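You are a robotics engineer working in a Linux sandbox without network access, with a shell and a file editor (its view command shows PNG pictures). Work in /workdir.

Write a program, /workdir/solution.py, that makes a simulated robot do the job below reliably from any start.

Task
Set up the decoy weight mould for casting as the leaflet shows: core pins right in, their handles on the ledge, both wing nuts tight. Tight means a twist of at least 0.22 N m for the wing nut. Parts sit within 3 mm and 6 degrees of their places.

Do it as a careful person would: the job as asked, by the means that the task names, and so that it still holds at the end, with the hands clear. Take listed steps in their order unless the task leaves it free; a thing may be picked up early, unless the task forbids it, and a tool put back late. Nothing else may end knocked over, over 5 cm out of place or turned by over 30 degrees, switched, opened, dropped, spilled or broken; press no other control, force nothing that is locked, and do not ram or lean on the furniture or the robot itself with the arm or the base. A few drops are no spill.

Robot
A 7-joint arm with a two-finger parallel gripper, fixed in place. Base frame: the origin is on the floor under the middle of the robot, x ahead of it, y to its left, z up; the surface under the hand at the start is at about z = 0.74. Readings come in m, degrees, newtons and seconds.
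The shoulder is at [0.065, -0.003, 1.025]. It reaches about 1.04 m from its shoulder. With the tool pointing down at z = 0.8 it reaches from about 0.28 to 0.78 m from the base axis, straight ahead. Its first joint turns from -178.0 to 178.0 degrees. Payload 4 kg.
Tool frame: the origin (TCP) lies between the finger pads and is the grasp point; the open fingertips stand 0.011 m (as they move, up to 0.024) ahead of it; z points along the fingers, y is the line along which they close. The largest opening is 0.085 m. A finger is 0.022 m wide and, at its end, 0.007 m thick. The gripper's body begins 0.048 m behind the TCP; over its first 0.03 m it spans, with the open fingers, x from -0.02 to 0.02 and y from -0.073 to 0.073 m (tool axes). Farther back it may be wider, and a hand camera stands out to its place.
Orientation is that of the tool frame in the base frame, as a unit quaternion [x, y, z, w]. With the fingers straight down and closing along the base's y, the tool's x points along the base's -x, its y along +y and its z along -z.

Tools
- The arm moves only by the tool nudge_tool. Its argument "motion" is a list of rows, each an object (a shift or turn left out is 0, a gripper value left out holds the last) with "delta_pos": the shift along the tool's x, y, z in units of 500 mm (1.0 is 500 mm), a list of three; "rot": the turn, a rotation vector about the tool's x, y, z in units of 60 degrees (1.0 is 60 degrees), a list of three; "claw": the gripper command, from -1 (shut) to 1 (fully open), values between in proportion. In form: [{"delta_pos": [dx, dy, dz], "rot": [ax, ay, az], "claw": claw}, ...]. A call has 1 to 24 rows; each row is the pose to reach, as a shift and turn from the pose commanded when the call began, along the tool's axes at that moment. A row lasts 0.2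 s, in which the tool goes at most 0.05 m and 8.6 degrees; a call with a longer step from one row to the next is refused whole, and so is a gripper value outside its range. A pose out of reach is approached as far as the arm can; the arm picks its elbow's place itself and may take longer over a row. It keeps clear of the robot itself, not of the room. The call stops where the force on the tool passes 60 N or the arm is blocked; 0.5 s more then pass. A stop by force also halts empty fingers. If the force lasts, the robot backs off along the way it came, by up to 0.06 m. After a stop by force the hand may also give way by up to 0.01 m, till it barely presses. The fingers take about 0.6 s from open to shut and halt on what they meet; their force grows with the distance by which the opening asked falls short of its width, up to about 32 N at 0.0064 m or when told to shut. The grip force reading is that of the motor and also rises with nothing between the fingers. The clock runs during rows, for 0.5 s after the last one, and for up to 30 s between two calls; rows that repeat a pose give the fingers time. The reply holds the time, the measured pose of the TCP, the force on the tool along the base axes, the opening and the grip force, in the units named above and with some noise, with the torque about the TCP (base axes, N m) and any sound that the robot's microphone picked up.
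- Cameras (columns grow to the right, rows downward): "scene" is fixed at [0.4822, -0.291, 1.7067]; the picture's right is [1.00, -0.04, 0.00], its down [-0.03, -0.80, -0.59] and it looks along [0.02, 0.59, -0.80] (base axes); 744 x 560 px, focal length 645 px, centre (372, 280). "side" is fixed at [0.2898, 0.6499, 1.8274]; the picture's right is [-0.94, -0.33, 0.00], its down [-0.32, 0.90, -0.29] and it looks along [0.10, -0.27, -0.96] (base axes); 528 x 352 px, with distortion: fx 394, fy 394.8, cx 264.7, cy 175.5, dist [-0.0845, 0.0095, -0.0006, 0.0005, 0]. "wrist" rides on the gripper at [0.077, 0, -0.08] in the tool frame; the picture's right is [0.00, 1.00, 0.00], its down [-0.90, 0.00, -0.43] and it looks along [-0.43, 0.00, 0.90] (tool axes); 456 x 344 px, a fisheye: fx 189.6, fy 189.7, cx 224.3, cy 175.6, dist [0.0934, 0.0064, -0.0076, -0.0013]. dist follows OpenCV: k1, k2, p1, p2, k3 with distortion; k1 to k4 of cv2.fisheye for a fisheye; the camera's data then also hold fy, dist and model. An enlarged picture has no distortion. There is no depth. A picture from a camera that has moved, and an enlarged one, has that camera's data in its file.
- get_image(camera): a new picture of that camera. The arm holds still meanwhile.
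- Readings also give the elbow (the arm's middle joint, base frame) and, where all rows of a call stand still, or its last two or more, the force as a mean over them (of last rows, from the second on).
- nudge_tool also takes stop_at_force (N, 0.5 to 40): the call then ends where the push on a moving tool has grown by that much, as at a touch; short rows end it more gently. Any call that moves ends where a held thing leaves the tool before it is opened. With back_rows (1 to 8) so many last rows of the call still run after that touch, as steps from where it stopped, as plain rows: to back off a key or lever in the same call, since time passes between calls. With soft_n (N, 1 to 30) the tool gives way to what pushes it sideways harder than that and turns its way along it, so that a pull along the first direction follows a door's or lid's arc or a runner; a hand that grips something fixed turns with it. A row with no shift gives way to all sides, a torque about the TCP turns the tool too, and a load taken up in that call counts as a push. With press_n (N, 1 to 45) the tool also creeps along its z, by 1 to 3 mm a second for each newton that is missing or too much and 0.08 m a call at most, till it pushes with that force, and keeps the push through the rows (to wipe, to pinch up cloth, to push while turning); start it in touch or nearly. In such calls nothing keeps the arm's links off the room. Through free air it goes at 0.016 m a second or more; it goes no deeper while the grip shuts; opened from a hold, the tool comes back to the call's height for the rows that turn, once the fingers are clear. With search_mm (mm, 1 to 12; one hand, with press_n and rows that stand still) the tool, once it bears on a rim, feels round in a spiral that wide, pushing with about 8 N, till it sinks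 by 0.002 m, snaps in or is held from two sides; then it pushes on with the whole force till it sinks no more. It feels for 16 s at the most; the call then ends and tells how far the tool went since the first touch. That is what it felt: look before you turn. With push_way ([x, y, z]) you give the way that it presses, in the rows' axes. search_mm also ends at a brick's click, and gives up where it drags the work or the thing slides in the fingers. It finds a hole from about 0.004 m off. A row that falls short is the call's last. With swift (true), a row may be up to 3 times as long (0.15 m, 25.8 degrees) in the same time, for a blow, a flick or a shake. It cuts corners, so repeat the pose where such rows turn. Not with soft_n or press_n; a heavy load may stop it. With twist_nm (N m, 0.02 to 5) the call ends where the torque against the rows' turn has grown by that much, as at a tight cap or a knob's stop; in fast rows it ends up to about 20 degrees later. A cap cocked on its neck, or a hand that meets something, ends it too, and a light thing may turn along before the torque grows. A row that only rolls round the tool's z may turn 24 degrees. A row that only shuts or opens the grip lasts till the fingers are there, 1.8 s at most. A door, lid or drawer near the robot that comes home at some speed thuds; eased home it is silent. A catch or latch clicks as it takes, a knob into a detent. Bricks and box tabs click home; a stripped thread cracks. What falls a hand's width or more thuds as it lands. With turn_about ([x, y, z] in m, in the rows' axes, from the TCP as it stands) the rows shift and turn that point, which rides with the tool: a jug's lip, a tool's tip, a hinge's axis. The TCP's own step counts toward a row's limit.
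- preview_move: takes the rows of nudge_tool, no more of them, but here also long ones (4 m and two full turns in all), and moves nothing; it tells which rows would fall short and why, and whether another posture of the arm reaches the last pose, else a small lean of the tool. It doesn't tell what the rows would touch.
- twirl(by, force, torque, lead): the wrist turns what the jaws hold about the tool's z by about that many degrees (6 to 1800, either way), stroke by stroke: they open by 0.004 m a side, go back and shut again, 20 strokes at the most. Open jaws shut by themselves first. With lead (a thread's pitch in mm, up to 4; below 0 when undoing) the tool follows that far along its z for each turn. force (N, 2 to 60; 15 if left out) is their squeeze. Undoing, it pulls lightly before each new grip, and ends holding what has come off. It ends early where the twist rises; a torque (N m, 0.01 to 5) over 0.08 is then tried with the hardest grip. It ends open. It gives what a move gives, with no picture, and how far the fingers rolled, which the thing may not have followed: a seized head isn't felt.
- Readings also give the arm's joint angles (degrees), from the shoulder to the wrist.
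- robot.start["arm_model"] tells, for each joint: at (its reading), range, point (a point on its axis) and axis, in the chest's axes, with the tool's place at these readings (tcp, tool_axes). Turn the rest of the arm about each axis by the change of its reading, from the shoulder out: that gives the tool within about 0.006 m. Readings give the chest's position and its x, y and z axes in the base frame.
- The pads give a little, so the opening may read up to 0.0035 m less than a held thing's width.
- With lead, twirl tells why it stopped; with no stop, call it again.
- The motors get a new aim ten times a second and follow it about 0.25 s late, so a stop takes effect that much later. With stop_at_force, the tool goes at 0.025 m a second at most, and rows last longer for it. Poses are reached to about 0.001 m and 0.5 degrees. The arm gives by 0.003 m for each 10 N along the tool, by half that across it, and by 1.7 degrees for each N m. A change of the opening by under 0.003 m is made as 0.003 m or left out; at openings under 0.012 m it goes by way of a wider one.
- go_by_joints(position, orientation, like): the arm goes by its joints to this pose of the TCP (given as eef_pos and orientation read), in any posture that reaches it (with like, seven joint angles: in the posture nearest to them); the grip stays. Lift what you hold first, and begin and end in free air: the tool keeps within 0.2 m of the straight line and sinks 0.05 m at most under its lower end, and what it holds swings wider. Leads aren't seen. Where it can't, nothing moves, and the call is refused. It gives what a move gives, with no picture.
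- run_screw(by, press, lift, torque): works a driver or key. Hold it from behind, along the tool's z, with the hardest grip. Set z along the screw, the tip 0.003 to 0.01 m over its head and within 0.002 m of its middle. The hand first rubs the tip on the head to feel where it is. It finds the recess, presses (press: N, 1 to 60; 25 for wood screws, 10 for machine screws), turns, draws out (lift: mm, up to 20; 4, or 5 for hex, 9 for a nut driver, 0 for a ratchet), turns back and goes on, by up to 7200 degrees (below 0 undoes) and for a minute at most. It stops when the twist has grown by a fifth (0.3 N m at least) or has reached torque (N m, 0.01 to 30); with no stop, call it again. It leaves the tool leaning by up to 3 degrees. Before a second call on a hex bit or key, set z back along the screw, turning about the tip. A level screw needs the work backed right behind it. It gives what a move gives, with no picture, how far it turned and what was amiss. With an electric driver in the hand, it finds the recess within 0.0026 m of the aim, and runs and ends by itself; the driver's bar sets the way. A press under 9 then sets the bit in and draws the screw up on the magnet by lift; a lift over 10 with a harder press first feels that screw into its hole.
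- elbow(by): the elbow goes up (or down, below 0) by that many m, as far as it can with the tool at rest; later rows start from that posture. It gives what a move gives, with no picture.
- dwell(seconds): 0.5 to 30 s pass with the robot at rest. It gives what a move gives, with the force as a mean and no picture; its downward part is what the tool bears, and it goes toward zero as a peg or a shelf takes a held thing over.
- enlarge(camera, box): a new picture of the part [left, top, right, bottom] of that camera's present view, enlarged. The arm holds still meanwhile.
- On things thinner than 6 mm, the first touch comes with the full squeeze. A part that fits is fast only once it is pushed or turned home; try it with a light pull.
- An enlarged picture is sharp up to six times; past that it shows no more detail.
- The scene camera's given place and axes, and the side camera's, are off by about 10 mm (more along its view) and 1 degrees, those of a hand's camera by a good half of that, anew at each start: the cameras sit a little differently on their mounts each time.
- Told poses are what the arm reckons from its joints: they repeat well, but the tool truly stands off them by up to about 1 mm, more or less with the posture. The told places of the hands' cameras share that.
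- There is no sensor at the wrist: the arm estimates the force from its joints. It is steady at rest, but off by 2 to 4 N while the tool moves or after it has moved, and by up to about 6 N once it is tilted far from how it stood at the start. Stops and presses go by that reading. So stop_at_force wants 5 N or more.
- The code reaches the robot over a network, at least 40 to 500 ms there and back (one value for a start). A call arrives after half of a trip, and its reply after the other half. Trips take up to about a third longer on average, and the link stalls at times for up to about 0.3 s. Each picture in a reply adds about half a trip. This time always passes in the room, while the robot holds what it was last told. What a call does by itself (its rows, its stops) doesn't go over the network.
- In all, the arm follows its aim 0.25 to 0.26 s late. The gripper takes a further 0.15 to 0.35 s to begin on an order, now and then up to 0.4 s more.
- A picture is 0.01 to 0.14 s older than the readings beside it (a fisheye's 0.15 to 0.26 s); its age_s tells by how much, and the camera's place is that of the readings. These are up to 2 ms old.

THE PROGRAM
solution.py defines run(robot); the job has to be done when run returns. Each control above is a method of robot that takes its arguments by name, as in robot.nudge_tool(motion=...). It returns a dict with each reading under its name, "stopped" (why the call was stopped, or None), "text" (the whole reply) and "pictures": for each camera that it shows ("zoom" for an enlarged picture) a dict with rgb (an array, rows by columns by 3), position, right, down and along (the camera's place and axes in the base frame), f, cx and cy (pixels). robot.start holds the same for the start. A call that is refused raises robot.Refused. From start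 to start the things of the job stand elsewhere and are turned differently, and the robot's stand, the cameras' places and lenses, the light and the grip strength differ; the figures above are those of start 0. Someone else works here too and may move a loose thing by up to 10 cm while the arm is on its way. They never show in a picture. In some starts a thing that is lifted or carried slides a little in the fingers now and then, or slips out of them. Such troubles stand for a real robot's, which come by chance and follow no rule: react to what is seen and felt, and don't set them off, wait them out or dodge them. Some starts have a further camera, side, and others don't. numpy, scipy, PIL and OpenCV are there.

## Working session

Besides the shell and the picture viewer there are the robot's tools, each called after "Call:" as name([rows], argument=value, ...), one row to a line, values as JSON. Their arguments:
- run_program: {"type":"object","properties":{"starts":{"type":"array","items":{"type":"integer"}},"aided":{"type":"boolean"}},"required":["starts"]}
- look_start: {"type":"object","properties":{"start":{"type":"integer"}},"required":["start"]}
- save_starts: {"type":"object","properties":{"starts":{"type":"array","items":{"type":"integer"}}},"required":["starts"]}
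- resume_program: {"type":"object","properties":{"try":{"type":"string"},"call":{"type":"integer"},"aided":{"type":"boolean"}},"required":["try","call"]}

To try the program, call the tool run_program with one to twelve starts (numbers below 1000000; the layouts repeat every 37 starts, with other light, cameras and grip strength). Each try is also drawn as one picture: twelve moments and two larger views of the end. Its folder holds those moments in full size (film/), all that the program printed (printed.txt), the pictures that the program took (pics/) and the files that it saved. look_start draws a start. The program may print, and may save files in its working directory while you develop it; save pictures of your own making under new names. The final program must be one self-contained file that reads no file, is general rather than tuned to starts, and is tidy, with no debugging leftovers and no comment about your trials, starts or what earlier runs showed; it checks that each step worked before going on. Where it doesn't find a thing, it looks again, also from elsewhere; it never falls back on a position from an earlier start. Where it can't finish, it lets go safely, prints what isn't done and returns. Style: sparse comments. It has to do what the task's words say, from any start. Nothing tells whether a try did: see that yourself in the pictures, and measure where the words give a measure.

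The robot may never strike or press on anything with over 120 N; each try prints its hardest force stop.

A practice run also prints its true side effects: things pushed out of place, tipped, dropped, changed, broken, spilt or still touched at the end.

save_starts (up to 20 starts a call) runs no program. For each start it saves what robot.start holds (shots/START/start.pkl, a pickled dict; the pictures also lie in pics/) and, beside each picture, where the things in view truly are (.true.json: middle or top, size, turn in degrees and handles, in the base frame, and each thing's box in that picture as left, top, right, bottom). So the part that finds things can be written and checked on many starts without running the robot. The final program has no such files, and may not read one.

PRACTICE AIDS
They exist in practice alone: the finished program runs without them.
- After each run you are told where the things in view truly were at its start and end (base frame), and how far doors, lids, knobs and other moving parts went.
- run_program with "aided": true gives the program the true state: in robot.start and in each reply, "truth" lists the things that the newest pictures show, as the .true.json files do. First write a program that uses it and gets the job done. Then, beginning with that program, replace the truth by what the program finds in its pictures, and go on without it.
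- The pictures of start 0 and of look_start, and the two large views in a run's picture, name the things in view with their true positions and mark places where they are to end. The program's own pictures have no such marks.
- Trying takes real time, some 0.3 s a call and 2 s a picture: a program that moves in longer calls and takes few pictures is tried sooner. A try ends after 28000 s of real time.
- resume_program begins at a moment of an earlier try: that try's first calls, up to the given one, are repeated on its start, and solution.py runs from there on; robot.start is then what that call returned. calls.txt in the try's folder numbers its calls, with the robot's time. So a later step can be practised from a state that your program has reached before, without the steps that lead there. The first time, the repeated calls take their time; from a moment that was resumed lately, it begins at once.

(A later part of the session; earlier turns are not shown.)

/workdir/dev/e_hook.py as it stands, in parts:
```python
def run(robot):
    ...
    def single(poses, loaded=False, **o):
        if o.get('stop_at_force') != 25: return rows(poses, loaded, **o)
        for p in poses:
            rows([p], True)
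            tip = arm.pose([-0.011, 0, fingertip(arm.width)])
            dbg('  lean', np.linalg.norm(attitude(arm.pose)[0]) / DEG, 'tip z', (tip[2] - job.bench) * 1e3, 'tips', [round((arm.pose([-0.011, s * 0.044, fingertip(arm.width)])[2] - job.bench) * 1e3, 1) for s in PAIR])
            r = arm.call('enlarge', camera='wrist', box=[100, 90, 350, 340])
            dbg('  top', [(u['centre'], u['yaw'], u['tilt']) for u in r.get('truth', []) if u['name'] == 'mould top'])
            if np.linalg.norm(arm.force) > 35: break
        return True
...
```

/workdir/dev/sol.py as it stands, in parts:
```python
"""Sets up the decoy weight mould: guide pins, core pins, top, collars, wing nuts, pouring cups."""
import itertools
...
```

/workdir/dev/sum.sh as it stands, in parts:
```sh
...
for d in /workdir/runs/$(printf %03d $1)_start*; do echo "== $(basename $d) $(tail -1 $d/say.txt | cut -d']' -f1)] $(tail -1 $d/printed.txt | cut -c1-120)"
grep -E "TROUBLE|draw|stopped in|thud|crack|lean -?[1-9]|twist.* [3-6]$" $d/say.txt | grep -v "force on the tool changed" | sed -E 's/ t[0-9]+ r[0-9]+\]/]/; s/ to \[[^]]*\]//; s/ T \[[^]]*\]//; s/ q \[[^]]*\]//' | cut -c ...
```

```bash
cd /workdir && for d in runs/032_start*; do echo "== $d"; grep -E "TROUBLE|STATE|gather|plan |gripped|TOPPLED|stopped" $d/say.txt | grep -v "force on the tool changed" | sed -E "s/ t[0-9]+ r[0-9]+//; s/ slack.*//; s/ off \[.*//; s/\('truth', //; s/wing nut/nut/; s/guide pin/pin/; s/ to \[[^]]*\]//; s/ T \[[^]]*\]//" | cut -c1-125 | awk '{printf "%s%s", (/STATE|TROUBLE|stopped/? "\n":" "), $0} END{print ""}' | sed -E 's/ \[c[0-9]+\] (gripped|TOPPLED)/ \1/g' | cut -c1-210; done
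```

```text
== runs/032_start227
 [c31] plan pin lean -8 gripped 0.01
[c57] TROUBLE the arm was stopped on its way [c69] plan nut lean 0 TOPPLED nut True
[c80] STATE nut 0 rest 0 [-1.1, 1.3, 0.1], -110.0, 0) [c83] plan nut lean 13 gripped 0.04 TOPPLED nut True
[c97] STATE nut 0 rest 1 [-2.1, 0.6, -0.1], 25.0, 96) [c97] plan nut lean -8 gripped 0.0163
[c112] STATE nut 1 rest 0 [-1.6, 0.4, 0.1], -16.0, 0) [c114] gather pin width 0.006447 z 4.219e-15 lean 0 gripped 0.0096 TOPPLED pin False
[c129] STATE pin 0 rest 1 [-1.7, 0.9, 0.2], 130.0, 90) [c129] plan pin lean -18 gripped 0.0096
[c141] STATE pin 1 rest 0 [-1.5, 0.6, 0.1], -141.0, 180) [c143] plan nut lean 13 gripped 0.04 TOPPLED nut True
[c156] STATE nut 0 rest 0 [-1.3, 0.7, 0.1], -3.0, 0) [c159] plan nut lean 0 gripped 0.04 TOPPLED nut True [c172] gather nut width 0.01723 z 7.327e-15 lean 0 gripped 0.0184 [c186] gather nut width 0.01267 z 7.55
[c275] STATE nut 0 rest 0 [-1.4, 0.7, 0.1], 174.0, 0) [c277] plan pin lean -13 gripped 0.01 TOPPLED pin True
[c294] STATE pin 0 rest 1 [-2.0, 0.9, 0.2], 12.0, 90) [c294] plan pin lean 13
[c299] STATE pin 1 rest 1 [-1.8, 1.0, 0.2], 12.0, 90) [c299] plan pin lean 18
[c303] STATE pin 2 rest 1 [-2.0, 1.0, 0.2], 12.0, 90) [c303] plan pin lean 18
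[c307] STATE pin 3 rest 1 [-1.9, 0.8, 0.2], 12.0, 90) [c307] plan pin lean 8 gripped 0.0096
[c319] STATE pin 4 rest 1 [-1.9, 0.9, 0.2], 98.0, 90) [c319] plan pin lean 0 gripped 0.0096
[c331] STATE pin 5 rest 1 [-1.7, 1.3, 0.2], 61.0, 90) [c331] plan pin lean -18 gripped 0.0096
[c344] STATE pin 6 rest 0 [-1.8, 0.8, 0.1], -98.0, 0) [c346] plan nut lean 24 gripped 0.0396 TOPPLED nut True
[c361] STATE nut 0 rest 1 [-1.2, 0.7, -0.1], 50.0, 96) [c361] plan nut lean -13 gripped 0.0256
[c368] TROUBLE a nut slipped out of the fingers [c375] gather nut width 0.01245 z 0.008 lean 0 gripped 0.012 [c394] gather nut width 0.01228 z 7.55e-15 lean 0 gripped 0.0184 [c407] gather nut width 0.01555 z 8.
[c438] rows 3  err [0.2,-0.6,-0.6] [0.1,0.2,0.1] F [0.91,-2.36,2.89] w 0.01 q [35,66,62,-73] stopped in row 3: the held thing gripped 0.01 TOPPLED nut True
[c443] STATE nut 0 rest 1 [-1.2, 1.0, -0.1], -138.0, 96) [c443] plan nut lean -13 gripped 0.0256
[c455] STATE nut 1 rest 0 [-1.3, 1.0, 0.1], 161.0, 0) [c457] plan nut lean 0 gripped 0.04 TOPPLED nut True [c471] gather nut width 0.01122 z 6.439e-15 lean 0 gripped 0.0163 [c485] gather nut width 0.01524 z 8.3
[c498] STATE nut 0 rest 1 [-1.7, 0.9, -0.1], -169.0, 96) [c498] plan nut lean -8 gripped 0.004
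[c508] STATE nut 1 rest 0 [-1.5, 0.9, 0.1], -79.0, 0)
== runs/032_start228
 [c37] plan pin lean -13 gripped 0.0096 TOPPLED pin True
[c53] STATE pin 0 rest 1 [0.1, -1.2, 0.0], -101.0, 90) [c53] plan pin lean -18 gripped 0.0092
[c65] STATE pin 1 rest 0 [-0.5, -0.7, -0.1], -115.0, 0) [c68] plan nut lean 0 gripped 0.04 TOPPLED nut True
[c84] STATE nut 0 rest 0 [-0.6, -1.4, -0.1], -173.0, 0) [c86] plan nut lean 0 gripped 0.04 TOPPLED nut True
[c101] STATE nut 0 rest 0 [-0.6, -1.5, -0.1], 122.0, 0) [c103] plan pin lean 18 gripped 0.01 TOPPLED pin True [c120] gather pin width 0.006205 z -1.776e-15 lean 0 gripped 0.0096
[c133] STATE pin 0 rest 1 [-0.0, -0.9, 0.0], -80.0, 90) [c133] plan pin lean -18 gripped 0.0096
[c140] rows 21  err [2.1,1.3,1.5] [-3.6,6.8,-1.2] F [-0.8,1.1,0.8] w 0.0096 q [-59,123,25,100] stopped in row 19: the arm was
[c141] rows 4  err [0.2,2.1,-23.9] [0.4,0.2,-0.] F [-0.5,1.3,-2.4] w 0.0096 q [-60,123,25,99] stopped in row 3: the arm was b
[c141] TROUBLE the arm was stopped on its way
[c145] rows 5  err [-0.5,5.6,-29.2] [1.1,-0.1,0.2] F [-0.3,0.9,-1.9] w 0.0144 q [-59,122,25,100] stopped in row 3: the arm wa
[c146] rows 15  err [16.2,-6.1,-109.9] [44.,-55.1,47.6] F [-1.,-0.6,-2.] w 0.0852 q [-60,123,25,99] stopped in row 2: the arm
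[c147] rows 4  err [-1.,6.,-19.7] [1.,0.2,0.1] F [-1.2,0.9,-1.2] w 0.0852 q [-60,124,24,98] stopped in row 3: the arm was blo
== runs/032_start232
 [c50] plan pin lean -22 gripped 0.0096 TOPPLED pin True
[c63] STATE pin 0 rest 1 [-0.2, 0.3, -0.4], 3.0, 90) [c63] plan pin lean -18 gripped 0.0096
[c78] STATE pin 1 rest 0 [-0.9, -0.3, -0.5], 75.0, 0) [c80] plan nut lean 18 gripped 0.0397 TOPPLED nut True [c92] gather nut width 0.01757 z -6.661e-16 lean -4
[c96] rows 3  err [1.3,0.8,4.6] [0.,-0.4,0.] F [-1.18,0.02,2.42] w 0.0125 q [11,93,45,-12] stopped in row 1: the force on the gripped 0.0125
[c105] STATE nut 0 rest 1 [-0.2, 0.0, -0.7], 16.0, 96) [c105] plan nut lean -8 gripped 0.0224
[c112] TROUBLE a nut slipped out of the fingers [c116] plan nut lean 0 gripped 0.04 TOPPLED nut True [c133] gather nut width 0.01819 z 7.772e-16 lean 0 gripped 0.0189 [c146] gather nut width 0.0175 z -4.996e-15
[c172] STATE nut 0 rest 1 [-1.2, 0.2, -0.7], -179.0, 96) [c172] plan nut lean -8 gripped 0.0221
[c179] TROUBLE a nut slipped out of the fingers [c183] plan pin lean -18 gripped 0.0099
[c210] TROUBLE the arm was stopped on its way [c222] plan nut lean 0 gripped 0.04 TOPPLED nut True [c235] gather nut width 0.01758 z -6.661e-16 lean -4 gripped 0.016 [c248] gather nut width 0.01672 z -3.775e-15
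[c274] STATE nut 0 rest 1 [-0.8, 0.2, -0.7], -167.0, 96) [c274] plan nut lean -8 gripped 0.0147
[c289] STATE nut 1 rest 0 [-0.6, -0.7, -0.5], -121.0, 0) [c291] plan nut lean 0 gripped 0.04 TOPPLED nut True [c305] gather nut width 0.01789 z 3.886e-15 lean 0 gripped 0.0189 [c318] gather nut width 0.01737 z 
[c357] STATE nut 0 rest 1 [-0.4, 0.2, -0.7], -165.0, 96) [c357] plan nut lean -8 gripped 0.0256
[c363] rows 5 {'stop_at_force': 20} err [-0.3,-0.2,-1.7] [0.1,0.1,0.] F [-0.6,-1.5,-0.1] w 0.012 q [25,89,53,-57] stopped in 
[c364] TROUBLE a nut slipped out of the fingers TOPPLED pin False
[c371] STATE pin 0 rest 1 [-0.5, -0.9, -0.4], -173.0, 90) [c371] plan pin lean -18
[c376] rows 3  err [0.5,2.2,5.] [0.3,0.1,0.1] F [-0.71,-0.35,3.38] w 0 q [-14,75,67,22] stopped in row 3: the held thing left gripped 0
[c380] STATE pin 1 rest 1 [-0.7, -0.4, -0.4], -173.0, 90) [c380] plan pin lean -18 gripped 0.0096
[c395] STATE pin 2 rest 0 [-0.4, -0.5, -0.5], -65.0, 180) [c397] gather nut width 0.01687 z -3.331e-15 lean 0 gripped 0.0168
[c404] rows 13  err [0.6,-5.,-0.] [-0.1,-0.1,-23.3] F [-1.1,-1.2,0.2] w 0 q [7,90,45,-21] stopped in row 7: the held thing le
[c405] TROUBLE a nut slipped out of the fingers [c409] plan nut lean 0 gripped 0.04 TOPPLED nut True
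[c423] STATE nut 0 rest 0 [-0.6, -0.6, -0.5], 116.0, 0) [c426] plan nut lean 0 gripped 0.04 TOPPLED nut True [c438] gather nut width 0.01874 z 3.886e-15 lean 0 gripped 0.016
[c451] STATE nut 0 rest 1 [-0.3, -0.8, -0.7], -171.0, 96) [c451] plan nut lean -8 gripped 0.0256
[c457] rows 5 {'stop_at_force': 20} err [1.3,-0.7,-9.7] [0.,-0.,0.5] F [-0.3,-2.1,2.] w 0.0096 q [29,90,52,-57] stopped in ro
[c458] TROUBLE a nut slipped out of the fingers
== runs/032_start240
 [c33] plan pin lean 52 gripped 0.0101 TOPPLED pin True
[c53] STATE pin 0 rest 1 [1.3, -0.9, 0.7], 63.0, 90) [c53] plan pin lean 0 gripped 0.0097 [c66] gather pin width 0.006464 z 2.109e-15 lean -4 gripped 0.0097
[c80] STATE pin 1 rest 1 [0.9, -0.8, 0.7], -105.0, 90) [c80] plan pin lean 0
[c88] STATE pin 2 rest 1 [0.7, -1.3, 0.7], -110.0, 90) [c88] plan pin lean 0 gripped 0.0097
[c101] STATE pin 3 rest 1 [1.4, -0.8, 0.7], 8.0, 90) [c101] plan pin lean -18 gripped 0.0097
[c117] STATE pin 4 rest 0 [0.4, -1.4, 0.6], -100.0, 180) TOPPLED nut False
[c121] STATE nut 0 rest 0 [0.5, -0.9, 0.6], 66.0, 0) TOPPLED nut False
[c125] STATE nut 0 rest 0 [0.8, -1.0, 0.6], 66.0, 0) [c127] plan pin lean 52 gripped 0.0097 TOPPLED pin True
[c139] STATE pin 0 rest 1 [1.0, -1.0, 0.7], -116.0, 90) [c139] plan pin lean 0 gripped 0.0101
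[c152] STATE pin 1 rest 1 [1.9, -1.0, 0.7], 8.0, 90) [c152] plan pin lean -18 gripped 0.0091
[c168] STATE pin 2 rest 0 [0.5, -0.9, 0.6], -147.0, 180) TOPPLED nut False
[c172] STATE nut 0 rest 0 [0.6, -0.9, 0.6], 66.0, 0) TOPPLED nut False
[c176] STATE nut 0 rest 0 [0.7, -1.4, 0.6], 66.0, 0) [c178] plan pin lean 30 gripped 0.0101 TOPPLED pin True
[c192] STATE pin 0 rest 1 [1.6, -0.7, 0.7], -169.0, 90) [c192] plan pin lean -18 gripped 0.0091
[c208] STATE pin 1 rest 0 [0.6, -1.2, 0.6], 38.0, 180) TOPPLED nut False
[c212] STATE nut 0 rest 0 [0.6, -1.0, 0.6], 66.0, 0) TOPPLED nut False
[c216] STATE nut 0 rest 0 [1.5, -0.3, 0.6], 66.0, 0) TOPPLED nut False
[c220] STATE nut 0 rest 0 [0.6, -0.9, 0.6], 66.0, 0)
```

```bash
cd /workdir && sed -E 's/ t[0-9]+ r[0-9]+\]/]/' runs/032_start228/say.txt | awk '{c=substr($1,3)+0} c>=133&&c<=147' | grep -v "travel gap" | cut -c1-260; echo; sed -E 's/ t[0-9]+ r[0-9]+\]/]/' runs/032_start232/say.txt | awk '{c=substr($1,3)+0} c>=188&&c<=212' | grep -v "travel gap" | cut -c1-230;  echo; sed -E 's/ t[0-9]+ r[0-9]+\]/]/' runs/032_start227/say.txt | awk '{c=substr($1,3)+0} c>=37&&c<=58' | grep -v "travel gap" | cut -c1-200
```

```text
[c133] scan 35 [('guide pin', 1, [1.0, 0.36], [-122.0, -187.1, -11.0])]
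[c133] STATE guide pin 0 rest 1 ('truth', [-0.0, -0.9, 0.0], -80.0, 90)
[c133] plan guide pin lean -18 slack 0.018 cost 1.331
[c134] rows 5  to [0.4351,0.0342,0.8074] err [-0.,-0.5,-0.4] [-0.3,0.5,0.2] F [-0.3,1.2,1.1] T [-0.26,0.01,0.27] w 0.0449 q [-4,100,58,1]  ['hardest press of base, trunk or arm so far: 34 N']
[c135] standoff 36 guide pin snap [0.88,-0.17,0.] 0.4541 both [0.08,0.1,-1.,0.,0.,-26.14] 0.4657 ('truth', [-0.0, -0.9, 0.0], -80.0, 90)
[c136] rows 3  to [0.4354,0.0335,0.7884] err [-0.3,0.5,-0.4] [-0.1,0.,-0.1] F [-0.23,0.23,0.57] T [-0.06,0.08,0.11] w 0.0281 q [-4,101,55,0]  ['hardest press of base, trunk or arm so far: 34 N']
[c137] rows 5 {'stop_at_force': 8} to [0.4354,0.0335,0.7664] err [0.2,-0.3,0.3] [-0.1,0.,-0.1] F [0.2,0.6,1.1] T [-0.16,0.24,0.14] w 0.0281 q [-4,101,52,0]  ['hardest press of base, trunk or arm so far: 34 N']
[c138] rows 3  to [0.4354,0.0335,0.7664] err [0.2,-0.3,0.4] [-0.1,0.,-0.1] F [0.32,0.57,1.15] T [-0.17,0.24,0.14] w 0.0096 q [-4,101,52,0]  ['hardest press of base, trunk or arm so far: 34 N']
[c138] gripped 0.0096 off [-0.03,0.33,-0.42]
[c139] rows 5 {'stop_at_force': 20} to [0.4355,0.0332,0.7868] err [0.5,-0.1,0.6] [0.,0.,0.] F [-0.8,0.2,0.2] T [-0.16,0.03,0.03] w 0.0096 q [-4,100,55,0]  ['hardest press of base, trunk or arm so far: 34 N']
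[c140] rows 21  to [0.4103,0.0095,0.7896] err [2.1,1.3,1.5] [-3.6,6.8,-1.2] F [-0.8,1.1,0.8] T [-0.35,0.38,-0.19] w 0.0096 q [-59,123,25,100] stopped in row 19: the arm was blocked ['the upper arm leant on something, up to 35 N', 'hardest press of base, trunk 
[c141] rows 4  to [0.4124,0.0108,0.8212] err [0.2,2.1,-23.9] [0.4,0.2,-0.] F [-0.5,1.3,-2.4] T [-0.06,0.12,-0.26] w 0.0096 q [-60,123,25,99] stopped in row 3: the arm was blocked ['the upper arm leant on something, up to 50 N', 'hardest press of base, trunk or
[c141] TROUBLE the arm was stopped on its way
[c142] rows 5  to [0.4141,0.0116,0.7913] err [0.,-0.5,0.5] [-0.3,-0.,0.] F [-0.27,0.22,-1.72] T [-0.05,-0.02,-0.13] w 0.0096 q [-59,122,25,100]  ['the upper arm leant on something, up to 26 N', 'hardest press of base, trunk or arm so far: 41 N']
[c143] rows 11 {'stop_at_force': 6} to [0.4141,0.0116,0.7596] err [0.2,-0.5,14.7] [0.1,-0.2,-0.2] F [0.3,0.,-2.4] T [0.,0.02,-0.01] w 0.0096 q [-58,121,25,101] stopped in row 8: the force on the tool changed by as much as was asked ['the upper arm leant on som
[c144] rows 3  to [0.4141,0.0116,0.7743] err [0.1,-0.1,0.] [0.2,0.4,-0.2] F [-0.27,-0.02,-2.65] T [0.06,-0.01,-0.03] w 0.0144 q [-58,121,24,100]  ['the upper arm leant on something, up to 44 N', 'hardest press of base, trunk or arm so far: 44 N']
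[c145] rows 5  to [0.4142,0.0115,0.8143] err [-0.5,5.6,-29.2] [1.1,-0.1,0.2] F [-0.3,0.9,-1.9] T [0.02,0.17,-0.05] w 0.0144 q [-59,122,25,100] stopped in row 3: the arm was blocked (upper arm on something outside) ['the upper arm leant on something, up to 68 N
[c146] rows 15  to [0.3974,0.0283,0.9046] err [16.2,-6.1,-109.9] [44.,-55.1,47.6] F [-1.,-0.6,-2.] T [0.09,0.14,-0.1] w 0.0852 q [-60,123,25,99] stopped in row 2: the arm was blocked (upper arm on something outside) ['the upper arm leant on something, up to 65
[c147] rows 4  to [0.4136,0.0222,0.8248] err [-1.,6.,-19.7] [1.,0.2,0.1] F [-1.2,0.9,-1.2] T [-0.04,0.09,-0.4] w 0.0852 q [-60,124,24,98] stopped in row 3: the arm was blocked (upper arm on something outside) ['the upper arm leant on something, up to 62 N', 'h

[c188] rows 3  to [0.3908,0.3326,0.785] err [-0.2,0.2,0.2] [-0.2,0.2,0.2] F [-2.16,-0.43,1.36] T [0.,-0.32,0.16] w 0.0099 q [-11,80,67,4]  
[c188] gripped 0.0099 off [0.05,-0.28,-0.23]
[c189] rows 5 {'stop_at_force': 20} to [0.3907,0.3329,0.8052] err [0.,-0.1,-0.1] [0.1,-0.1,0.] F [-2.4,-0.8,-1.2] T [-0.05,-0.44,-0.1] w 0.0099 q [-11,80,70,4]  
[c190] rows 24  to [0.212,0.3781,0.786] err [-0.4,0.1,1.1] [0.,0.4,0.4] F [-0.1,-1.3,0.7] T [0.11,0.15,0.23] w 0.0099 q [20,106,49,-173]  
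[c191] rows 3  to [0.2055,0.3782,0.7932] err [6.3,-0.2,-5.9] [-2.7,3.2,2.5] F [-0.6,-1.1,1.5] T [0.,0.13,0.07] w 0.0099 q [20,106,50,-173]  ["out of reach, approached as far as the arm can: row 1 (row 1: the arm would meet the rob
[c192] rows 3  to [0.2118,0.378,0.8673] err [-0.7,-0.3,0.3] [0.,0.,0.] F [-1.6,-0.3,1.] T [-0.03,0.2,0.03] w 0.0099 q [28,106,56,-162]  
[c193] rows 4  to [0.2111,0.3777,0.99] err [-0.9,-0.7,0.5] [-0.,-0.1,-0.] F [-0.4,-1.5,1.2] T [0.13,0.09,0.2] w 0.0099 q [-2,98,81,-165]  
[c195] rows 2  to [0.2154,0.3902,1.04] err [0.5,0.3,0.] [0.1,0.1,-0.1] F [-0.7,-1.1,1.2] T [0.05,0.07,0.09] w 0.0099 q [-2,91,87,-159]  
[c197] rows 6  to [0.4136,0.3536,1.09] err [0.2,0.6,0.8] [-0.1,-0.1,0.1] F [-0.1,-1.5,0.7] T [0.01,0.1,0.14] w 0.0099 q [5,88,75,-135]  
[c198] plain posture [0.4,4.8,0.8,84.2,-0.2,90.9,0.5]
[c199] rows 24  to [0.4444,0.1539,0.9689] err [-1.1,-0.2,-0.6] [-0.3,-0.,0.] F [-2.3,-0.4,-0.5] T [0.04,-0.45,0.05] w 0.0099 q [-6,110,49,-58]  
[c200] rows 24  to [0.3718,0.3009,0.7971] err [-0.7,-0.,-0.4] [0.1,-0.,0.] F [-0.6,-0.7,0.2] T [0.13,-0.03,0.19] w 0.0099 q [15,119,27,-144]  
[c201] rows 24  to [0.2055,0.3782,0.7932] err [19.1,7.8,-9.7] [-1.,2.1,1.3] F [-0.6,-1.1,0.8] T [0.13,0.13,0.16] w 0.0096 q [22,105,48,-174]  ["out of reach, approached as far as the arm can: row 20 (row 20: the arm would meet the
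[c202] rows 3  to [0.2246,0.386,0.8635] err [-0.5,-0.3,1.2] [0.3,-0.3,-0.] F [-1.3,-1.7,1.3] T [0.03,0.12,0.25] w 0.0096 q [28,105,55,-165]  
[c203] rows 4  to [0.2241,0.3857,0.99] err [0.1,0.1,-89.1] [0.1,-0.,0.] F [-0.9,-2.,0.6] T [0.09,0.12,0.11] w 0.0096 q [30,104,59,-162]  ["out of reach, approached as far as the arm can: row 2 (row 2: the arm would meet the robot'
[c205] rows 4  to [0.2244,0.3865,1.04] err [-0.3,-0.7,-139.3] [-0.2,-0.1,0.] F [-1.,-1.9,0.5] T [0.08,0.11,0.11] w 0.0096 q [30,104,59,-162]  ["out of reach, approached as far as the arm can: row 1 (row 1: the arm would meet the r
[c207] rows 7  to [0.4136,0.3536,1.09] err [-189.4,32.2,-189.3] [0.2,0.1,-0.] F [-1.,-1.9,0.5] T [0.08,0.12,0.11] w 0.0096 q [30,104,59,-162]  ["out of reach, approached as far as the arm can: row 1 (row 1: the arm would meet the 
[c209] rows 13  to [0.41,0.,1.14] err [-185.8,385.8,-239.3] [0.,0.,0.] F [-1.1,-1.9,0.5] T [0.08,0.11,0.11] w 0.0096 q [30,104,59,-162]  ["out of reach, approached as far as the arm can: row 1 (row 1: the arm would meet the robot'
[c209] plain posture [115.4,39.7,29.8,103.8,29.1,59.1,-161.5]
[c210] rows 4  to [0.2242,0.3858,0.9307] err [0.,0.,-30.] [0.,0.,0.] F [-1.,-2.,0.5] T [0.09,0.11,0.11] w 0.0096 q [30,104,59,-162]  ["out of reach, approached as far as the arm can: row 1 (row 1: the arm would meet the robot's bo
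[c210] TROUBLE the arm was stopped on its way
[c211] rows 24  to [0.3594,0.4236,0.7945] err [0.2,-0.7,-0.4] [-0.3,0.1,-0.1] F [-1.1,-0.9,0.1] T [0.07,-0.17,-0.07] w 0.0096 q [-50,108,21,-29]  
[c212] rows 9  to [0.3717,0.3833,0.7847] err [0.5,-1.2,0.4] [-0.2,-0.1,-0.2] F [-0.72,-0.58,-0.49] T [0.08,-0.02,-0.05] w 0.0096 q [-73,104,36,18]  

[c37] rows 5 {'stop_at_force': 20} to [0.3758,0.3825,0.8044] err [0.4,0.1,-0.1] [0.,0.,0.] F [-0.2,-2.3,-0.9] T [0.36,-0.16,-0.19] w 0.01 q [-3,85,57,-7]  
[c38] rows 24  to [0.2318,0.4191,0.7902] err [17.,-44.1,0.2] [-19.2,13.9,14.3] F [1.1,-1.6,1.5] T [0.3,0.09,0.03] w 0.01 q [30,125,22,-172]  ["out of reach, approached as far as the arm can: row 17 (r
[c39] rows 1  to [0.2318,0.4191,0.7902] err [17.1,-44.,0.2] [-19.3,14.1,14.3] F [1.21,-1.51,1.49] T [0.29,0.09,0.02] w 0.01 q [30,125,22,-172]  
[c40] rows 3  to [0.2488,0.3752,0.8705] err [-0.4,0.2,-36.3] [0.1,-0.,0.] F [0.9,-2.,1.4] T [0.13,0.08,0.] w 0.01 q [32,124,26,-158]  ["out of reach, approached as far as the arm can: row 2 (row 2: th
[c41] rows 4  to [0.2484,0.3754,0.99] err [0.000e+00,-1.000e-01,-1.561e+02] [0.,0.,0.] F [0.9,-1.9,1.5] T [0.13,0.09,0.] w 0.01 q [32,124,26,-159]  ["out of reach, approached as far as the arm can: ro
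[c43] rows 6  to [0.2484,0.3754,1.04] err [-0.000e+00,-1.000e-01,-2.061e+02] [0.,0.,0.] F [1.,-2.,1.6] T [0.13,0.1,0.01] w 0.01 q [32,124,26,-159]  ["out of reach, approached as far as the arm can: ro
[c45] rows 8  to [0.4136,0.3536,1.09] err [-165.1,21.8,-256.1] [0.,0.,0.] F [0.9,-1.9,1.5] T [0.12,0.09,0.] w 0.01 q [32,124,26,-159]  ["out of reach, approached as far as the arm can: row 1 (row 1: t
[c47] rows 13  to [0.41,0.,1.14] err [-161.6,375.4,-306.1] [0.,0.,0.] F [0.9,-1.9,1.5] T [0.12,0.08,0.] w 0.01 q [32,124,26,-159]  ["out of reach, approached as far as the arm can: row 1 (row 1: the a
[c47] plain posture [114.3,38.9,31.5,124.4,53.3,26.4,-158.6]
[c48] rows 16  to [0.2318,0.4191,0.7902] err [8.9,-58.2,26.9] [-19.1,13.7,13.7] F [1.2,0.3,3.2] T [-0.14,0.6,0.02] w 0.01 q [32,127,24,-167]  ["out of reach, approached as far as the arm can: row 3 (r
[c49] rows 3  to [0.2406,0.361,0.8972] err [-0.4,0.7,-70.3] [0.4,-0.3,0.1] F [-0.3,-0.9,0.8] T [0.05,0.05,-0.13] w 0.01 q [29,127,27,-168]  ["out of reach, approached as far as the arm can: row 1 (row
[c50] rows 5  to [0.2402,0.3617,0.99] err [0.000e+00,-1.000e-01,-1.628e+02] [0.,0.,0.] F [-0.2,-1.2,0.4] T [0.08,0.03,-0.13] w 0.01 q [29,127,27,-168]  ["out of reach, approached as far as the arm can
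[c52] rows 6  to [0.2473,0.3759,1.04] err [-7.1,-14.3,-212.8] [-0.,-0.1,-0.] F [-0.1,-1.2,0.5] T [0.07,0.03,-0.13] w 0.01 q [29,127,27,-168]  ["out of reach, approached as far as the arm can: row 1 (r
[c54] rows 8  to [0.4136,0.3536,1.09] err [-173.3,8.,-262.8] [0.,0.,0.] F [-0.1,-1.2,0.4] T [0.08,0.02,-0.13] w 0.01 q [29,127,27,-168]  ["out of reach, approached as far as the arm can: row 1 (row 1:
[c56] rows 13  to [0.41,0.,1.14] err [-169.8,361.6,-312.8] [0.,0.,0.] F [-0.1,-1.1,0.5] T [0.07,0.03,-0.13] w 0.01 q [29,127,27,-168]  ["out of reach, approached as far as the arm can: row 1 (row 1: t
[c56] plain posture [114.7,39.2,29.,127.,59.3,27.2,-167.9]
[c57] rows 4  to [0.2402,0.3616,0.8572] err [0.,0.,-30.] [0.,0.,0.] F [-0.2,-1.2,0.4] T [0.07,0.02,-0.12] w 0.01 q [29,127,27,-168]  ["out of reach, approached as far as the arm can: row 1 (row 1: the
[c57] TROUBLE the arm was stopped on its way
[c58] rows 24  to [0.3391,0.2693,0.7884] err [-0.2,-0.7,-0.5] [0.2,0.4,-0.4] F [0.1,-2.4,0.] T [0.29,-0.01,0.09] w 0.01 q [50,125,-82,-34]  
```

View /workdir/runs/032_start228/film.png

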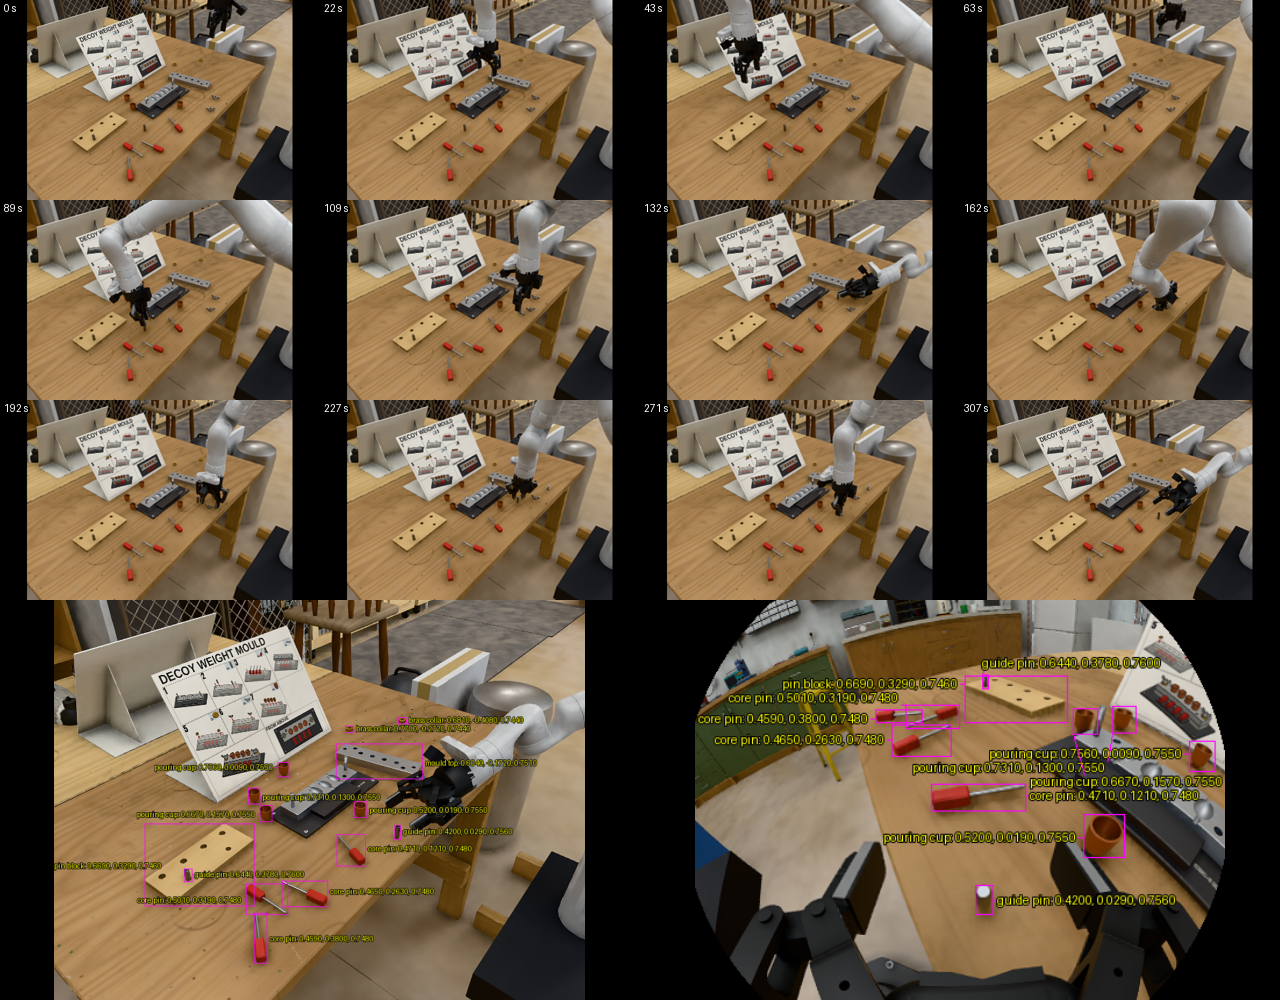

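```bash
cd /workdir && wc -l src/*.py && cat src/a_head.py src/e_arm.py
```

```text
  119 src/a_head.py
  149 src/b_view.py
  272 src/c_things.py
  183 src/d_spot.py
  142 src/e_arm.py
   77 src/f_room.py
  321 src/g_cell.py
  370 src/h_hand.py
  284 src/i_job.py
 1917 total
"""Sets up the decoy weight mould: guide pins, core pins, top, collars, wing nuts, pouring cups."""
import itertools
from collections import namedtuple

import cv2
import numpy as np
from scipy.optimize import least_squares
from scipy.spatial.transform import Rotation

EX, EY, EZ = np.eye(3)
PAIR = np.array([-1.0, 1.0])
DEG = np.pi / 180

# Robot, in m. Hand measures are in the tool frame.
SHOULDER, BODY = np.array([0.06, 0.0, 1.025]), (-0.08, 0.0)
UPPER_ARM, FOREARM, HAND = 0.4208, 0.3143, 0.3095
REACH, STRAIN = 0.730, 0.742
OPEN = 0.085
CAM_AT = np.array([0.077, 0.0, -0.08])
CAM_AXES = Rotation.from_matrix([[0, -0.9027, -0.4304], [1, 0, 0], [0, -0.4304, 0.9027]]).as_matrix()
BENCH = 0.74

# Mould, from the middle of the lower half's face: x along it, y away from the ledge.
FACE = 0.026
PIN_HOLES = np.array([[-0.070, 0.014, 0], [0.070, -0.014, 0]])
STUDS = np.array([[-0.092, 0, 0], [0.092, 0, 0]])
STUD_TOP = 0.038
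CAVITIES = np.outer([-0.048, -0.016, 0.016, 0.048], EX)
TOP_THICK = 0.022
PITCH = 0.00125

# The twist of a tight nut, 0.22 N m, plus the noise of a reading.
FIRM = 0.22 + 0.1

# Scores of a match by colours and edges, out of 2.
DOUBTFUL, CERTAIN = 1.15, 1.35


class Trouble(Exception):
    pass


def wrap(angle, period=2 * np.pi):
    return (angle + period / 2) % period - period / 2


def unit(v):
    return v / max(np.linalg.norm(v), 1e-12)


def turn(vector):
    return Rotation.from_rotvec(vector).as_matrix()


def rotvec(R):
    return Rotation.from_matrix(R).as_rotvec()


def heading(angle):
    return np.array([np.cos(angle), np.sin(angle), 0.0])


def bearing(v):
    return np.arctan2(v[1], v[0])


def apart(a, b):
    return np.hypot(a[0] - b[0], a[1] - b[1])


def lattice(xs, ys, zs):
    return np.array(list(itertools.product(xs, ys, zs)), float)


def swing(a, b):
    """The smallest rotation vector that takes direction a to direction b."""
    axis = np.cross(a, b)
    return unit(axis) * np.arctan2(np.linalg.norm(axis), np.dot(a, b))


class Pose:
    def __init__(self, p, R=None):
        self.p = np.array(p, float)
        self.R = np.eye(3) if R is None else R

    def __call__(self, points):
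        return np.asarray(points) @ self.R.T + self.p

    def __mul__(self, other):
        return Pose(self(other.p), self.R @ other.R)

    def inv(self):
        return Pose(-self.p @ self.R, self.R.T)

    def local(self, points):
        return (np.asarray(points) - self.p) @ self.R

    def shifted(self, by):
        return Pose(self.p + by, self.R)

    def nudged(self, x):
        return Pose(self.p + x[:3], turn(x[3:6]) @ self.R)


def between(a, b, share):
    return a.nudged(np.r_[b.p - a.p, rotvec(b.R @ a.R.T)] * share)


def angle_between(a, b):
    return np.linalg.norm(rotvec(b.R @ a.R.T))


def flat(p, yaw=0.0):
    return Pose(p, turn(yaw * EZ))


def downward(yaw, lean=(0, 0, 0)):
    """Tool axes with the fingers down and the camera's side towards yaw, then leant."""
    return turn(np.array(lean, float)) @ turn(yaw * EZ) @ np.diag([1.0, -1.0, -1.0])
def fingertip(width):
    """How far the fingertips stand ahead of the TCP at this opening."""
    return np.sqrt(0.05715 ** 2 - (width / 2 - 0.0052) ** 2) - 0.0331


def wrist_of(pose):
    return pose.p - HAND * pose.R[:, 2]


def attitude(pose):
    """The tool's lean, and its roll from having the camera face away from the robot."""
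    lean = swing(-EZ, pose.R[:, 2])
    return lean, wrap(bearing(turn(-lean) @ pose.R[:, 0]) - bearing(wrist_of(pose) - SHOULDER))


def reachable(pose, reach=REACH):
    """Whether the arm gets there with the elbow up, the wrist bent downward and the hand clear of the body."""
    out = wrist_of(pose) - SHOULDER
    d = np.linalg.norm(out)
    if not 0.255 < d < reach or np.hypot(*out[:2]) < 0.17 or apart(pose.p, BODY) < 0.27:
        return False
    droop = np.arccos((d * d + FOREARM ** 2 - UPPER_ARM ** 2) / (2 * d * FOREARM))
    hinge = unit(np.cross(EZ, out))
    forearm = turn(droop * hinge) @ out / d
    return forearm @ pose.R[:, 2] > np.cos(112 * DEG) and np.cross(hinge, forearm) @ pose.R[:, 2] > 0.12


def strain(pose):
    """The mean arm of the loads on the shoulder while the hand bears the mould top."""
    return 0.545 * apart(wrist_of(pose), SHOULDER) + 0.455 * apart(pose.p, SHOULDER)


class Arm:
    """Motion and pictures. Poses are in the frame in which the hand camera's place is told."""

    def __init__(self, robot):
        self.robot = robot
        self.lens = robot.start['pictures']['wrist']
        self.fix = np.zeros(6)
        self.bias, self.offsets = np.zeros(3), []
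        self.read(robot.start)
        self.claw = 1.0 if self.width > 0.08 else -1.0
        self.note(View(self.lens))
        self.aim = self.pose

    def read(self, reply):
        self.reply = reply
        self.pose = Pose(np.array(reply['eef_pos']) - self.bias, Rotation.from_quat(reply['orientation']).as_matrix())
        self.width = reply['gripper_width']
        self.force = np.array(reply.get('mean force', reply['wrist_force']))
        self.twist = reply['ft_torque'][2]
        self.stopped = reply['stopped']
        _STATE['t'] = reply['t']  #DBG
        return reply

    def note(self, view):
        self.offsets.append(np.array(self.reply['eef_pos']) - view.tool.p)
        self.bias = np.median(self.offsets, 0)
        self.pose = view.tool

    def call(self, name, **arguments):
        _tick()  #DBG
        self.last = getattr(self.robot, name)(**arguments); return self.last  #DBG
        return getattr(self.robot, name)(**arguments)

    def rows(self, poses, loaded=False, **options):
        """Runs through the poses; False if it was stopped. loaded: a touch may hold the arm off its last aim."""
        origin = self.aim if loaded else self.pose
        for first in range(0, len(poses), 24):
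            steps = [origin.inv() * pose for pose in poses[first:first + 24]]
            motion = [{'delta_pos': (s.p / 0.5).tolist(), 'rot': (rotvec(s.R) / (60 * DEG)).tolist(),
                       'claw': self.claw} for s in steps]
            self.read(self.call('nudge_tool', motion=motion, **options))
            self.aim = origin = poses[first + len(steps) - 1]
            dbg('rows', len(steps), options or '', 'to', origin.p, 'err', np.round((self.pose.p - origin.p) * 1e3, 1), np.round(rotvec(self.pose.R @ origin.R.T) / DEG, 1), 'F', self.force, 'T', np.array(self.reply['ft_torque']), 'w', self.width, 'q', np.round(self.reply['joint angles']).astype(int)[[2, 3, 5, 6]], (self.stopped or '').split(';')[0], [l for l in self.reply['text'].split('\n') if not l.startswith(('t:', 'eef', 'orient', 'wrist_f', 'ft_', 'grip', 'joint', 'elbow', 'chest', 'mean', 'stop'))] or '')  #DBG
            if self.stopped or 'press_n' in options:
                on_line = "row's line" in (self.stopped or '') and apart(origin.p, self.pose.p) < 0.005
                self.aim = Pose([*origin.p[:2], self.pose.p[2]], self.pose.R) if on_line else self.pose
            if self.stopped:
                return False
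        return True

    def line(self, goal, step=0.04, rest=0, **options):
        start = self.pose
        n = int(max(np.linalg.norm(goal.p - start.p) / step, angle_between(start, goal) / (8 * DEG))) + 1
        return self.rows([between(start, goal, (i + 1) / n) for i in range(n)] + [goal] * rest, **options)

    def set_claw(self, width):
        self.claw = float(np.clip(2 * width / OPEN - 1, -1, 1))

    def grip(self, width):
        self.set_claw(width)
        self.rows([self.aim] * 3, loaded=True)

    def rise(self, by, step=0.01, **options):
        return self.line(self.pose.shifted(by * EZ), step, **options)

    def is_at(self, pose):
        return np.linalg.norm(self.pose.p - pose.p) < 0.006 and angle_between(self.pose, pose) < 3 * DEG

    def plain_posture(self):
        """Draws back into free air and takes the elbow-up posture, with the camera facing away from the robot."""
        if self.pose.p[2] < BENCH + 0.2:
            self.line(within_reach(self.pose.shifted(0.08 * EZ)), 0.03)
            self.line(within_reach(Pose([*self.pose.p[:2], BENCH + 0.25], self.pose.R)))
        for r, height, most in ((0.42, 0.3, 80), (0.5, 0.35, 45), (0.35, 0.4, 0)):
            out = np.clip(bearing(self.pose.p - SHOULDER), -most * DEG, most * DEG)
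            goal = SHOULDER * [1, 1, 0] + r * heading(out) + (BENCH + height) * EZ
            try:
                self.read(self.call('go_by_joints', position=goal.tolist(), like=[out / DEG, 15, 0, 85, 0, 80, 0],
                                    orientation=Rotation.from_matrix(downward(out)).as_quat().tolist()))
                break
            except self.robot.Refused:
                self.line(Pose(goal, self.pose.R))
        self.aim = self.pose
        dbg('plain posture', np.array(self.reply['joint angles']))  #DBG

    def mend_posture(self):
        """Brings back an elbow that has swung aside, or a wrist that has flipped over."""
        if abs(self.reply['joint angles'][2]) > 25 and self.pose.R[2, 2] < -0.8:
            self.read(self.call('elbow', by=0.3))
            dbg('elbow', np.array(self.reply['joint angles']))  #DBG
        if abs(self.reply['joint angles'][2]) > 60 or self.reply['joint angles'][5] < 0:
            self.plain_posture()

    def picture(self, camera, box):
        box = [int(round(float(b))) for b in box]
        return self.call('enlarge', camera=camera, box=box)['pictures']['zoom']

    def look(self, point, half):
        """An enlarged hand-camera view of about half (m) to each side of the point."""
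        q = (self.pose * Pose(CAM_AT, CAM_AXES) * Pose(self.fix[:3], turn(self.fix[3:]))).local(point)
        angle = np.arctan2(np.hypot(*q[:2]), q[2])
        radius = angle * (1 + sum(k * angle ** (2 * i + 2) for i, k in enumerate(self.lens['dist'])))
        centre = np.array([self.lens['cx'], self.lens['cy']]) + self.lens['f'] * radius * unit(q[:2])
        size = np.array(self.lens['rgb'].shape[1::-1])
        side = np.clip(self.lens['f'] * np.arctan2(half, np.linalg.norm(q)), 34, 150)
        centre = np.clip(centre, side, size - side)
        view = View(self.picture('wrist', np.r_[centre - side, centre + side]), self.fix)
        self.note(view)
        dbg_view(view, point=np.array(point), half=half, width=self.width)  #DBG
        return view
```

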